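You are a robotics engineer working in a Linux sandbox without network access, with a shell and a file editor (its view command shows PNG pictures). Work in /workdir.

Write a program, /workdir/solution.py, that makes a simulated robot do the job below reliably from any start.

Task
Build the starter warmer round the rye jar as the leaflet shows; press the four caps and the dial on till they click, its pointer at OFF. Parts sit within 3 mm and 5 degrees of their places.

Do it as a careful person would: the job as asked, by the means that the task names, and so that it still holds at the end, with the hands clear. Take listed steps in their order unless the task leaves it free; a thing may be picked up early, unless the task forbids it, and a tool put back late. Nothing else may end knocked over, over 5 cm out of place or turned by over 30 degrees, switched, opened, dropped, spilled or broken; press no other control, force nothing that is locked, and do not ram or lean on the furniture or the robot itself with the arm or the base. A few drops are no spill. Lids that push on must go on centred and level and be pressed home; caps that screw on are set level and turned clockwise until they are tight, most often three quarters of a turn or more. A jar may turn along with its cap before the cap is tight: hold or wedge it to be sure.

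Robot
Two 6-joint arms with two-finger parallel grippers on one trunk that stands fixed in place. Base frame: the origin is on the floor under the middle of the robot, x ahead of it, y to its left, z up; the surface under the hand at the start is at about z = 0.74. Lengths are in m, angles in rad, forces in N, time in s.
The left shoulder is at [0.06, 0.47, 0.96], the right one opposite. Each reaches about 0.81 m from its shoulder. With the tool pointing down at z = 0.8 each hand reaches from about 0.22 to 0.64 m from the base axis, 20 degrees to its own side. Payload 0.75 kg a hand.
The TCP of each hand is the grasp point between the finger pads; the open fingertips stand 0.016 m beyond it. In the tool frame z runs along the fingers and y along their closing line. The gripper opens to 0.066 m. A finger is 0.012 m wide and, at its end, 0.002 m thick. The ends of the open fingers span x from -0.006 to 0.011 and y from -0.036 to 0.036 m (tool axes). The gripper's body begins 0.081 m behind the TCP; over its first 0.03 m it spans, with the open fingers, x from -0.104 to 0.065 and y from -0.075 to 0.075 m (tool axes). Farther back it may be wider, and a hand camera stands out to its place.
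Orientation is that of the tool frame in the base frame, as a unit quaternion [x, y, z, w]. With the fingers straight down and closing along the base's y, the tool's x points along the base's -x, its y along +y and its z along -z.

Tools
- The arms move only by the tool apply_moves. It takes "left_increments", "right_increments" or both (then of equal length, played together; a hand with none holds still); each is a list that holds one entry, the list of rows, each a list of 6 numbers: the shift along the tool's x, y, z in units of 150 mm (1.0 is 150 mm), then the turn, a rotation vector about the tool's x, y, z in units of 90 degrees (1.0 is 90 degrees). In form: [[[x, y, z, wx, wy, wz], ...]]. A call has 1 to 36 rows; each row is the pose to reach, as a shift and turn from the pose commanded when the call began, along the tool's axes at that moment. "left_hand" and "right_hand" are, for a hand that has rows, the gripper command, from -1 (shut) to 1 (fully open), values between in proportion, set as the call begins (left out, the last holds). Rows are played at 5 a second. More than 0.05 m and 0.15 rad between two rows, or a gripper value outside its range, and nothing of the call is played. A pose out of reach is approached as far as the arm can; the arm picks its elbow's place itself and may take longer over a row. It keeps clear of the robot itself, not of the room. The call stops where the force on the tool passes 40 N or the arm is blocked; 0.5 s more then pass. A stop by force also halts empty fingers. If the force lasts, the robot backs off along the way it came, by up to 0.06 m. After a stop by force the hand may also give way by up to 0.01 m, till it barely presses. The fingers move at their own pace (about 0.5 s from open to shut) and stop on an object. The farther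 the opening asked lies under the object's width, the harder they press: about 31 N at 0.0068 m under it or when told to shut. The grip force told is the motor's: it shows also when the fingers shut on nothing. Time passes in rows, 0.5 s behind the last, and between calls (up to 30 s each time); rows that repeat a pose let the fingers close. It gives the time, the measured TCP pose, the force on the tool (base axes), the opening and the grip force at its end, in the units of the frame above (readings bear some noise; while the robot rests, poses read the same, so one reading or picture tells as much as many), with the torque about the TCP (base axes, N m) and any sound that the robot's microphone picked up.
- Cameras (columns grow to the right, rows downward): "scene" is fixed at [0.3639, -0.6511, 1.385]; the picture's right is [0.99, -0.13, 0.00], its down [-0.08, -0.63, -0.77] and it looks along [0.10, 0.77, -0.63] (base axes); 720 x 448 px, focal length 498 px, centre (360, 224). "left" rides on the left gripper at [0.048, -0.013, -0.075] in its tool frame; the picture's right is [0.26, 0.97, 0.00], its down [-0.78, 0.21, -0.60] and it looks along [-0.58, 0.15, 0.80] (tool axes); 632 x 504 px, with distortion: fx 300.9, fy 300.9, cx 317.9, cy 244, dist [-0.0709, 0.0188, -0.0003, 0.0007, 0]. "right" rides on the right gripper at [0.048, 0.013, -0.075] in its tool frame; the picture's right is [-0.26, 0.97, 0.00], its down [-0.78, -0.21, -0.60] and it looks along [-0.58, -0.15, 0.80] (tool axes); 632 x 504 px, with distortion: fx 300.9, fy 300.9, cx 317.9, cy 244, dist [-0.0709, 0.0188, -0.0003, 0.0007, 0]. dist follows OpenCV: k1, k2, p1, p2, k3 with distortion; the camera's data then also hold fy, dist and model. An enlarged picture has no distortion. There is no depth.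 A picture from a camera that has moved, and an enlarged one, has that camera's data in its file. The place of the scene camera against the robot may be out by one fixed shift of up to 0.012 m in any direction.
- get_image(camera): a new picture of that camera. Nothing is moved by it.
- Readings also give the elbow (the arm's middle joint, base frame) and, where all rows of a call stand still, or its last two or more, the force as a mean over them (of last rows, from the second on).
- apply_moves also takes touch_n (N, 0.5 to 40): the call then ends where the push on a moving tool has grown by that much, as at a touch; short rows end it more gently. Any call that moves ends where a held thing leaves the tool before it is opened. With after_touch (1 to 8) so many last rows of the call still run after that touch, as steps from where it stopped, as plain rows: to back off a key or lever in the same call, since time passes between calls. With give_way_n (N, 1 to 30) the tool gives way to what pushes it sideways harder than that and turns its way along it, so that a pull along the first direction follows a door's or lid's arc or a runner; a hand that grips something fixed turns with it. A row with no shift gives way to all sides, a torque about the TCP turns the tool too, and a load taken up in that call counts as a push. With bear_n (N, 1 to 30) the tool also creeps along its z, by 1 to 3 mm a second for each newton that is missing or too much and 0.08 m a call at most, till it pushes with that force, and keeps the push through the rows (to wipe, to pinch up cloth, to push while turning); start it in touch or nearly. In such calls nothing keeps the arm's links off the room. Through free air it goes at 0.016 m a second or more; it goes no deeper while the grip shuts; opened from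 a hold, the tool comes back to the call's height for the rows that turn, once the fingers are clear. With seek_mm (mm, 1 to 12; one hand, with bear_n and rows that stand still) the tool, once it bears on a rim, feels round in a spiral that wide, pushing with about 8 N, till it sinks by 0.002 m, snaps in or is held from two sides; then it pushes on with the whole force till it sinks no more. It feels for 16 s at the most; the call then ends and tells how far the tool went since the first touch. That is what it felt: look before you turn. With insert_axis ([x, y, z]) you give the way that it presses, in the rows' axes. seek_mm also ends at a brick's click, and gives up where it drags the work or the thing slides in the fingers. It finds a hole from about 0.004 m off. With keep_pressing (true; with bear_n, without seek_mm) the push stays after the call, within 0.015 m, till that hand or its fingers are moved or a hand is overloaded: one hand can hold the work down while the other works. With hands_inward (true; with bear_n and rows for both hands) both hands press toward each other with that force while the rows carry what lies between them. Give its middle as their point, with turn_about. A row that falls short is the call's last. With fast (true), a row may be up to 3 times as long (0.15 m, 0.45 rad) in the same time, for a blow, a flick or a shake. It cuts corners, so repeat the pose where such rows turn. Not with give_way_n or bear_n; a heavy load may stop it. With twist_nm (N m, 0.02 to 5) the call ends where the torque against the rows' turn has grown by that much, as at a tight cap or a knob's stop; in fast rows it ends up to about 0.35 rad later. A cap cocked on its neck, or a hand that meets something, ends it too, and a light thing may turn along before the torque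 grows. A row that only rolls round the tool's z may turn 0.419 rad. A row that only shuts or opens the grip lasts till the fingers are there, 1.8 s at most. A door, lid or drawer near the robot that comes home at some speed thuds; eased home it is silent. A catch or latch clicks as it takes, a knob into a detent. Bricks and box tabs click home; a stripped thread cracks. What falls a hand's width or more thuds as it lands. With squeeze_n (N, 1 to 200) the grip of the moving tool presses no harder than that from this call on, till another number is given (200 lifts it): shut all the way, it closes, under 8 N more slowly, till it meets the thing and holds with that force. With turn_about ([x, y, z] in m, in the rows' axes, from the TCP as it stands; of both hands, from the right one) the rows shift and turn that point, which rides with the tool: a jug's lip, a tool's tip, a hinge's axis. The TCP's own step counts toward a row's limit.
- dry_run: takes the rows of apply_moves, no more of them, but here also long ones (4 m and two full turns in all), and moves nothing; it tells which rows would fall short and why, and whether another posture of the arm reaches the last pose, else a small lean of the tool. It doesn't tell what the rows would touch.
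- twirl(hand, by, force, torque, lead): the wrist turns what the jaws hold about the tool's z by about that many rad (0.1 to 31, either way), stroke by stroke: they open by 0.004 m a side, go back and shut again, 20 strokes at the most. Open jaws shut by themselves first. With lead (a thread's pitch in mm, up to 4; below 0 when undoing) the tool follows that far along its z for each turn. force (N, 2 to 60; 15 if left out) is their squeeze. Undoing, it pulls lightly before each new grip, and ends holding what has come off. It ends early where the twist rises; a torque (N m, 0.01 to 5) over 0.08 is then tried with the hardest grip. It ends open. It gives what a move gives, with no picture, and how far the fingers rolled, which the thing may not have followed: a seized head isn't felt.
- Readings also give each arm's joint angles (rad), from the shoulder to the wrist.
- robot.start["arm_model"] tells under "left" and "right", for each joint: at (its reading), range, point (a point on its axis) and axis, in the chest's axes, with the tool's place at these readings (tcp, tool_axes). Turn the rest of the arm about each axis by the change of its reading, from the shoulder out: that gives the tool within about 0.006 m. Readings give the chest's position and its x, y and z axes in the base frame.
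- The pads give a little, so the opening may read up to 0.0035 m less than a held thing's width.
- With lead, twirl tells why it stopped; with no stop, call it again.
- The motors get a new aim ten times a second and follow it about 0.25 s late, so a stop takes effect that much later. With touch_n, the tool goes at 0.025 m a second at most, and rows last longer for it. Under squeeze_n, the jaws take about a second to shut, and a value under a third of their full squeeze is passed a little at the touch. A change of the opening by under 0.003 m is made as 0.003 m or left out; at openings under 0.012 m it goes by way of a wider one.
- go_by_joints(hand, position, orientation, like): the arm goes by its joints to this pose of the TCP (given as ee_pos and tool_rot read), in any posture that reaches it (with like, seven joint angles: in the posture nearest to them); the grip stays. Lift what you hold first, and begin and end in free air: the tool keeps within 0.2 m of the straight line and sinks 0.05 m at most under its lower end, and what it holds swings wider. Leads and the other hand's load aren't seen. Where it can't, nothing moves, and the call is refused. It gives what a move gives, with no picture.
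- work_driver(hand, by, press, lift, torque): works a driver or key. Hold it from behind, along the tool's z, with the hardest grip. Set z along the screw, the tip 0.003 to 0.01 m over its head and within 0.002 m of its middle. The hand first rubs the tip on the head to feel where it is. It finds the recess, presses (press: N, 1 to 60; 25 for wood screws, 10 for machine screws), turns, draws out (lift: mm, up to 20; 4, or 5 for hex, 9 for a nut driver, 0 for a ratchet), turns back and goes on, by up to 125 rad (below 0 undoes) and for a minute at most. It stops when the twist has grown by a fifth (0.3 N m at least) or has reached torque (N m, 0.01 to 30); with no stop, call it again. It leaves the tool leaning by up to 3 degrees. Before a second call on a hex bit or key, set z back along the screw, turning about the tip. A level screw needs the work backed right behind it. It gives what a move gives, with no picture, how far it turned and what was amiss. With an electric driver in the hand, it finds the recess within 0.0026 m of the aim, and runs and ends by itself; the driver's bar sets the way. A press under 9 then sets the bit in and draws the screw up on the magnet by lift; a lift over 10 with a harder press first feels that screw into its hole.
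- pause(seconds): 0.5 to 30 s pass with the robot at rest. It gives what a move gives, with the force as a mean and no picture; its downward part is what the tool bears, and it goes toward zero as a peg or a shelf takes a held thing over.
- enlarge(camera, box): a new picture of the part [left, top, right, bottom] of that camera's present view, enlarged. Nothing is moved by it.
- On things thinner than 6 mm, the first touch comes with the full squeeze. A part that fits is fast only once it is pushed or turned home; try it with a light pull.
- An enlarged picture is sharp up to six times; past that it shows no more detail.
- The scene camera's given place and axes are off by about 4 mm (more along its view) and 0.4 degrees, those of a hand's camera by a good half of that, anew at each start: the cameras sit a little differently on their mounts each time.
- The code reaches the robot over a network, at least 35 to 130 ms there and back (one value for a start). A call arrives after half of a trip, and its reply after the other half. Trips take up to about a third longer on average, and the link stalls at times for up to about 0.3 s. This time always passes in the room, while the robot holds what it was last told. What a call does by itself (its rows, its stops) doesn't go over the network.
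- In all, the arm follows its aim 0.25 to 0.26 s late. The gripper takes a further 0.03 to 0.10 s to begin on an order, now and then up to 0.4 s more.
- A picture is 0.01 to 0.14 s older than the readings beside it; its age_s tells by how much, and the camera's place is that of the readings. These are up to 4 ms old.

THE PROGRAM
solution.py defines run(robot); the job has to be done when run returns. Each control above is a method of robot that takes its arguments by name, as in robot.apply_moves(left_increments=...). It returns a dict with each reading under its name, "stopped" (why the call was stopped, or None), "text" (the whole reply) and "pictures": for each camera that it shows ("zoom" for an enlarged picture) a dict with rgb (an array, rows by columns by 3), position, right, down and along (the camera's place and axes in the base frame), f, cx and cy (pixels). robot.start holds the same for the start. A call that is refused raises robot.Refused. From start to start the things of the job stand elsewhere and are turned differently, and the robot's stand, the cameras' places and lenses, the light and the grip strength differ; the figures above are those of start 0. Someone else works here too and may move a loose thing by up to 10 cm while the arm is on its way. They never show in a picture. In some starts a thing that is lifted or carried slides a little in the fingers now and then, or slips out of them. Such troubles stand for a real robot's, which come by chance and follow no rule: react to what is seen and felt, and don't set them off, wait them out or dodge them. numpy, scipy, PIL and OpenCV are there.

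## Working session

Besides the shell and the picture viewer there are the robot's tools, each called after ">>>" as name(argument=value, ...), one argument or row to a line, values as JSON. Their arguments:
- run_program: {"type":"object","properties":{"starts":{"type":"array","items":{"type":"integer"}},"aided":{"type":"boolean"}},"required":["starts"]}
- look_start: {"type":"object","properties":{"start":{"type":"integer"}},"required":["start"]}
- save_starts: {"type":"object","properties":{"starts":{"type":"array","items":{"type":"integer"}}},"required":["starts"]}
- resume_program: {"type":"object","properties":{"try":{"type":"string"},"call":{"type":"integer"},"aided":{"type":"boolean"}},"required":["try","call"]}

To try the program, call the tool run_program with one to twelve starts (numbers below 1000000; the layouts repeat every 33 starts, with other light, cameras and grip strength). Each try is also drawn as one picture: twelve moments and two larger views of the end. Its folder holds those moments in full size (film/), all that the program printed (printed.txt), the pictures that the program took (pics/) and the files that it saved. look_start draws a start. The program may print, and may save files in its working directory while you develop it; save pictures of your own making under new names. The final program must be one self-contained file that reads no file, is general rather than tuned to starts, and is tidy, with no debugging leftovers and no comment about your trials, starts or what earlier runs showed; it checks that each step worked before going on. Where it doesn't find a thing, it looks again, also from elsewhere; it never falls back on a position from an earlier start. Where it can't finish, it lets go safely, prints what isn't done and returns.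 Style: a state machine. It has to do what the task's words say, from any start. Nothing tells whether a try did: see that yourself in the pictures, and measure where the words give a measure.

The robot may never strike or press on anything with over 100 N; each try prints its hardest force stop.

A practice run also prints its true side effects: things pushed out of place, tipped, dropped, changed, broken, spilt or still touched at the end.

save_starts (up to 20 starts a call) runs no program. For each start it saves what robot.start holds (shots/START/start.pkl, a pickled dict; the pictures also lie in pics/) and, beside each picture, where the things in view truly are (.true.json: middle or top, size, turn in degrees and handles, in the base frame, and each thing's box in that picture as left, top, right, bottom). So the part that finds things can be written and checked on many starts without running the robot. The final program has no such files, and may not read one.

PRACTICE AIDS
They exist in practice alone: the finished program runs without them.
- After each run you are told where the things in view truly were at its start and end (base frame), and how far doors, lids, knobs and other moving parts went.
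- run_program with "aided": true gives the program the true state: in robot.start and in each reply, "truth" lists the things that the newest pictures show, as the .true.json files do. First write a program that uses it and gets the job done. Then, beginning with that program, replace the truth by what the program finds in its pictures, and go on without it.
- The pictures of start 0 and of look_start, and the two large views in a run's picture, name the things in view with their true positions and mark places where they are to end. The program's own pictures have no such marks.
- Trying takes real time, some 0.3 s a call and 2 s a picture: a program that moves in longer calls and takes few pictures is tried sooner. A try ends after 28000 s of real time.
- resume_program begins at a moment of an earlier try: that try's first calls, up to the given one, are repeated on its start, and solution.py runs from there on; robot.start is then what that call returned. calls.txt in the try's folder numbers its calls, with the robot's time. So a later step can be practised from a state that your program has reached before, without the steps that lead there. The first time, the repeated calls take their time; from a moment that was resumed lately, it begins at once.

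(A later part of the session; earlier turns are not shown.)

View /workdir/runs/036_start83/film.png

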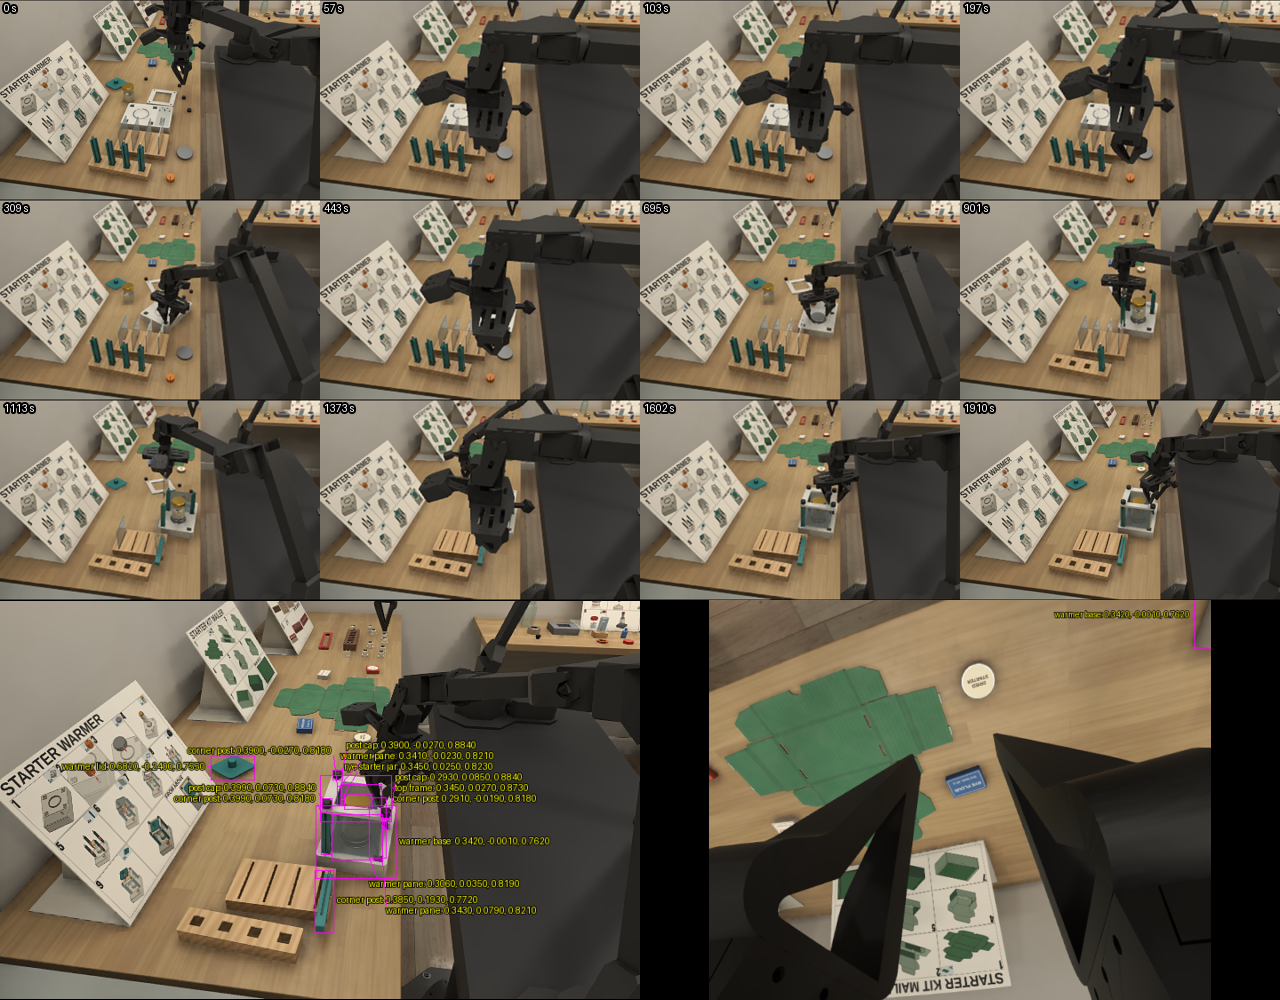

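```bash
cd /workdir && ps aux | grep -c t_syn; wc -l src/*.py; cat tmp/syn_c.txt | tail -5
```

```text
2
   202 src/a_head.py
   281 src/b_arm.py
   311 src/c_view.py
   382 src/d_parts.py
   320 src/e_bench.py
   337 src/f_plan.py
   230 src/g_hands.py
   254 src/h_job.py
  2317 total
192 ok worst 5 [pane rack l t-0 50mm 0deg] [pane rack l t-0 11mm -3deg] <moved cap> (Cap r1) (Cap r1) [base r t30 77mm -0deg] Dia:l1 (Pla l4) Pla:r1 Jar:r1 Pos:l3 Pos:l0 Pos:l0 Pos:l0 Pan:l4 Pan:l2 Pan:l1 Pan:l1 Fra:r0 Cap:r1 Cap:r0 Cap:r5 Cap:r2 Lid:r3 [0.554 0.601] [(39, -3), (0, 0)] 30s
193 ok worst 6 [post rack l t-0 21mm 3deg] [pane rack l t-0 38mm 14deg] (Fra r1) (Cap r0) (Cap r1) [base l t20 134mm 56deg] [base l t-5 68mm 35deg] (Dia l3) Dia:r0 Pla:l0 <moved jar> Jar:r4 Pos:l2 Pos:l0 Pos:l0 Pos:l1 Pan:l2 Pan:l2 Pan:l1 Pan:l1 Fra:r1 Cap:r1 Cap:r0 Cap:r6 Cap:r3 Lid:r2 [0.542 0.61 ] [(38, 14), (21, 3)] 32s
194 ok worst 3 [pane rack l t-0 34mm 10deg] (Cap r1) <moved cap> (Cap r1) (Cap l2) [base r t15 147mm -92deg] [base l t-0 20mm -9deg] Dia:l0 Pla:l0 Jar:r1 Pos:l1 Pos:l0 Pos:l0 Pos:l0 Pan:l1 Pan:l1 Pan:l1 Pan:l1 Fra:r0 Cap:r0 Cap:l0 Cap:r0 Cap:r3 Lid:r1 [0.511 0.594] [(34, 10), (0, 0)] 20s
195 ok worst 5 (Cap r1) [base r t25 29mm 4deg] (Cap r1) [base l t-10 52mm 15deg] [base r t-0 11mm -6deg] [base r t-0 6mm -3deg] [base l t-0 6mm -3deg] <moved dial> Dia:l1 Pla:l1 (Jar l6) Jar:l1 Pos:l3 Pos:l0 Pos:l0 Pos:l0 Pan:l4 Pan:l2 Pan:l1 Pan:l1 Fra:r0 Cap:r1 Cap:r0 Cap:r5 Cap:r2 Lid:r3 [0.554 0.593] [(0, 0), (0, 0)] 41s
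196 ok worst 4 (Pla l2) (Cap r1) (Cap r1) [base r t25 48mm -4deg] [base l t-10 25mm 5deg] [base l t15 11mm -7deg] [base l t-10 8mm 2deg] Dia:l2 Pla:l0 Jar:l4 Pos:l4 Pos:l0 Pos:l0 Pos:l0 Pan:l4 Pan:l3 Pan:l1 Pan:l1 Fra:r0 Cap:r0 Cap:r0 <moved cap> Cap:r4 Cap:r2 Lid:r4 [0.564 0.586] [(0, 0), (0, 0)] 54s
```

```bash
cd /workdir && cat src/h_job.py
```

```text
# ---------------------------------------------------------------- the job

MOST_SETBACKS = 20
MOST_DRAGS = 9
MOST_ASIDES = 20
EASY = 4.0  # the cost up to which a direct way is taken without a thought of handing the part on


class Job:
    """The state machine. Each state does one thing and returns the next state."""

    def __init__(self, robot):
        self.robot, self.bench = robot, Bench(robot)
        self.hands, self.steps = Hands(self.bench), leaflet_steps()
        self.seat = self.plan = None  # the seat being filled, and the way being taken
        self.onward = self.arrange  # the state that had a part put aside
        self.origin = None  # where the part in the hand came from: its pose and what it stood in
        self.drags, self.asides = 0, 0  # how many drags there were, and how many parts were put aside
        self.stuck = []  # the parts not to be put aside any more
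        self.trouble, self.setbacks = None, 0

    def run(self, state):
        while state:
            self.robot.state(self, state)
            try:
                state = state()
            except (Setback, self.robot.Refused) as trouble:
                print(f"Setback: {trouble}.")
                self.trouble, self.setbacks = trouble, self.setbacks + 1
                if self.plan:
                    self.plan.arm.mishaps.append(self.plan.arm.tool)
                state = self.recover if self.setbacks <= MOST_SETBACKS else self.finish

    def seats(self):
        return [seat for step in self.steps for seat in step]

    # ---- getting ready

    def calibrate(self):
        bench = self.bench
        for arm in (bench.right, bench.left):
            bench.learn_wood(arm, bench.overview(arm, [(0.42, 0.05 * arm.side)]))
        bench.search_base()
        bench.calibrate(len(BASE_POSTURES))
        return self.survey

    def survey(self):
        """Finds all things; while some are missing, it looks from further places."""
        bench, views = self.bench, []
        for shift in ((0, 0), (0.06, 0.07), (-0.05, -0.08)):
            for arm in bench.arms:
                new = bench.overview(arm, np.add(SURVEY_SPOTS[arm.name], shift))
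                bench.learn_wood(arm, new)
                views += new
            missing = bench.take_stock(views)
            if not missing:
                return self.arrange
        raise Setback("not found: " + ", ".join(missing))

    def arrange(self):
        """Step 1: stands the racks and the base where the hands can work, with what is in the way put aside."""
        bench, self.seat, self.onward = self.bench, None, self.arrange
        racks = [rack for rack in bench.all(PostRack) + bench.all(PaneRack) if rack.riders]
        for thing in racks + [bench.base] * all(isinstance(part, (Dial, Plate)) for part in bench.base.riders):
            self.plan = self.drags < MOST_DRAGS and plan_drag(bench, thing, self.stuck)
            if self.plan and not self.plan.in_the_way:
                return self.drag
            if self.plan:
                part, path = self.plan.in_the_way[0], self.plan.path
                swept = [solid.at(step) for step in path for solid in thing.solids]
                self.plan = plan_aside(bench, part, swept, path[-1] if thing is bench.base else bench.base.frame)
                self.stuck += [] if self.plan else [part]
                return self.pick if self.plan else self.arrange
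        return self.clear

    def drag(self):
        self.drags += 1
        self.hands.drag(self.plan)
        return self.arrange

    def clear(self):
        """Moves away what the walls would shut in, and measures the base anew if it has moved."""
        bench = self.bench
        if apart(bench.base.frame, bench.stands[-1]) > 0.01:
            bench.calibrate(4)
        for part in bench.loose():
            if isinstance(part, (Frame, Cap, Lid, Toppled)) and part not in self.stuck and apart(part.frame, bench.base.frame) < 0.2 and hindered(bench, part, 4, [TOWER.at(bench.base.frame)]):
                self.plan = plan_aside(bench, part, [], bench.base.frame)
                self.stuck.append(part)
                if self.plan:
                    return self.pick
        return self.choose

    # ---- one part after the other

    def choose(self):
        """Takes up the leaflet's next step: its farthest seat first, with the part that is easiest to bring."""
        bench, self.onward = self.bench, self.choose
        step = next((step for step in self.steps if not all(seat.done for seat in step)), None)
        if step is None:
            return self.finish
        for part in bench.all(Toppled):
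            self.seat, self.plan = None, plan_righting(bench, part)
            if self.plan:
                return self.pick
            if all(other in bench.base.riders for other in bench.all(part.upright)) and part.upright is step[0].kind:
                raise Lost(part, "cannot be stood up")
        seats = sorted((seat for seat in step if not seat.done),
                       key=lambda seat: (not seat.part, -reaches(bench, (bench.base.frame @ seat.place)[:, 3])[0]))
        for seat in seats:
            parts = [seat.part] if seat.part else [part for part in bench.all(seat.kind) if part not in bench.base.riders]
            self.seat, self.plan = seat, best_plan(bench, parts, seat.targets(bench.base.frame), seat)
            if not (seat.kind.racked or seat.part or self.plan and self.plan.cost < EASY):
                relay = plan_relay(bench, parts, seat, self.plan.cost - 2 if self.plan else np.inf)
                if relay:
                    self.seat, self.plan = None, relay
            if self.plan:
                return self.reseat if seat.part else self.pick
        self.seat, self.plan = None, plan_access(bench, parts)
        if self.plan:
            return self.pick
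        raise Lost(parts[0], "cannot be brought to its place")

    def pick(self):
        arm, part = self.plan.arm, self.plan.part
        self.asides += not self.seat
        if self.asides > MOST_ASIDES:
            return self.finish
        self.hands.grasp(arm, part, self.plan.hold)
        self.origin = part.frame, self.bench.carrier(part)
        self.hands.lift(arm, part.lift)
        return self.insert if self.seat else self.put_aside

    def put_aside(self):
        self.hands.set_down(self.plan.arm, self.plan.target)
        if isinstance(self.plan.part, Toppled):
            self.bench.relocate(self.plan.part)
        return self.onward

    def insert(self):
        arm, seat, base = self.plan.arm, self.seat, self.bench.base
        turn = yaw_of(inverse(base.frame @ seat.place) @ self.plan.target)
        arm.clicked = False
        self.hands.insert(arm, seat, seat.place @ flat(yaw=turn - (wrap(turn, seat.period) if seat.period else 0)))
        seat.part = arm.load
        base.riders.append(seat.part)
        return self.press if seat.kind.clicks else self.release

    def press(self):
        self.hands.press(self.plan.arm)
        return self.release

    def release(self):
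        self.hands.let_go(self.plan.arm)
        self.seat.clicked = self.seat.kind.clicks and self.plan.arm.clicked
        return self.check

    def check(self):
        """Looks at how a part sits; of a cap that has clicked and not come off again, that tells enough."""
        seat, base = self.seat, self.bench.base
        if seat.period or not seat.clicked:
            x, y, z, lean, _, turn = self.hands.misfit(self.plan.arm, seat)
            astray = np.hypot(x, y) > seat.kind.leeway or z > max(seat.slack, seat.kind.leeway) or lean > 3.5 * DEG
            if abs(turn) > 3 * DEG or astray and not seat.clicked:
                raise Setback(f"the {seat.kind.name} does not sit right")
            if seat.kind.clicks and not seat.clicked:
                return self.push
        offset = inverse(base.frame @ seat.place) @ seat.part.frame
        seat.part.frame = base.frame @ seat.place @ (flat(yaw=yaw_of(offset)) if seat.rise else level(offset, 0.0))
        seat.done = True
        return self.choose

    def push(self):
        arm, seat = self.plan.arm, self.seat
        self.hands.push(arm, seat.part)
        seat.clicked = arm.clicked
        if not seat.clicked:
            raise Setback(f"the {seat.kind.name} has not clicked")
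        return self.check

    def reseat(self):
        """Takes hold of a part that does not sit right: to turn and press it, or to lift it and put it in anew."""
        arm, seat, part = self.plan.arm, self.seat, self.seat.part
        self.hands.grasp(arm, part, self.plan.hold)
        arm.clicked = seat.clicked
        if not part.clicks or not seat.clicked and apart(part.frame, self.bench.base.frame @ seat.place) > 0.0025:
            seat.part = None
            self.hands.lift(arm, seat.rise + 0.008)
            return self.insert
        if seat.period:
            turn = yaw_of(inverse(part.frame) @ self.bench.base.frame @ seat.place)
            arm.shift(arm.tool @ inverse(arm.hold) @ flat(yaw=turn) @ arm.hold)
        return self.press

    # ---- when something has gone wrong, and at the end

    def free_hands(self):
        """Puts back what a hand holds and draws both hands clear; returns a part that has slipped out, if any."""
        bench, fallen = self.bench, None
        for arm in bench.arms:
            part = arm.load
            if part and not arm.has_hold():
                arm.load = None
                if not isinstance(self.plan, Drag):
                    fallen, part.frame = part, level(arm.tool @ inverse(arm.hold), part.floor)
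                    bench.lifted(part)
            elif part and (part is bench.base or bench.carrier(part)):
                self.hands.let_go(arm)
            elif part:
                self.hands.set_down(arm, self.origin[0])
                if self.origin[1]:
                    self.origin[1].riders.append(part)
            self.hands.withdraw(arm)
        return fallen

    def recover(self):
        """Frees the hands and looks for what is lost; what slipped out over its rack or its seat is sought there first."""
        bench, seat = self.bench, self.seat
        fallen = self.free_hands()
        if not bench.clutter:
            return self.calibrate
        if fallen and seat and apart(fallen.frame, bench.base.frame @ seat.place) < 0.01:
            seat.part, fallen.frame = fallen, level(fallen.frame, (bench.base.frame @ seat.place)[2, 3])
            bench.base.riders.append(fallen)
            self.plan.arm.grip(fallen.opening())
            return self.check
        lost = fallen or getattr(self.trouble, "thing", None)
        if fallen and fallen.racked and apart(fallen.frame, self.origin[0]) < 0.01:
            fallen.frame = self.origin[0]
            self.origin[1].riders.append(fallen)
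        elif lost:
            for seat in self.seats():
                if seat.part is lost:
                    seat.part, seat.done = None, False
                    bench.lifted(lost)
            bench.relocate(bench.carrier(lost) or lost)
        return self.arrange

    def finish(self):
        """Leaves the hands empty and clear, and tells what is not done."""
        for action in [self.free_hands] + [lambda arm=arm: self.bench.park(arm) for arm in self.bench.arms]:
            try:
                action()
            except (Setback, self.robot.Refused) as trouble:
                print(f"While clearing the hands: {trouble}.")
        left = [seat.kind.name for seat in self.seats() if not seat.done]
        print("Not done: " + ", ".join(left) + "." if left else "The warmer is built.")


def run(robot):
    job = Job(robot)
    job.run(job.calibrate)
```

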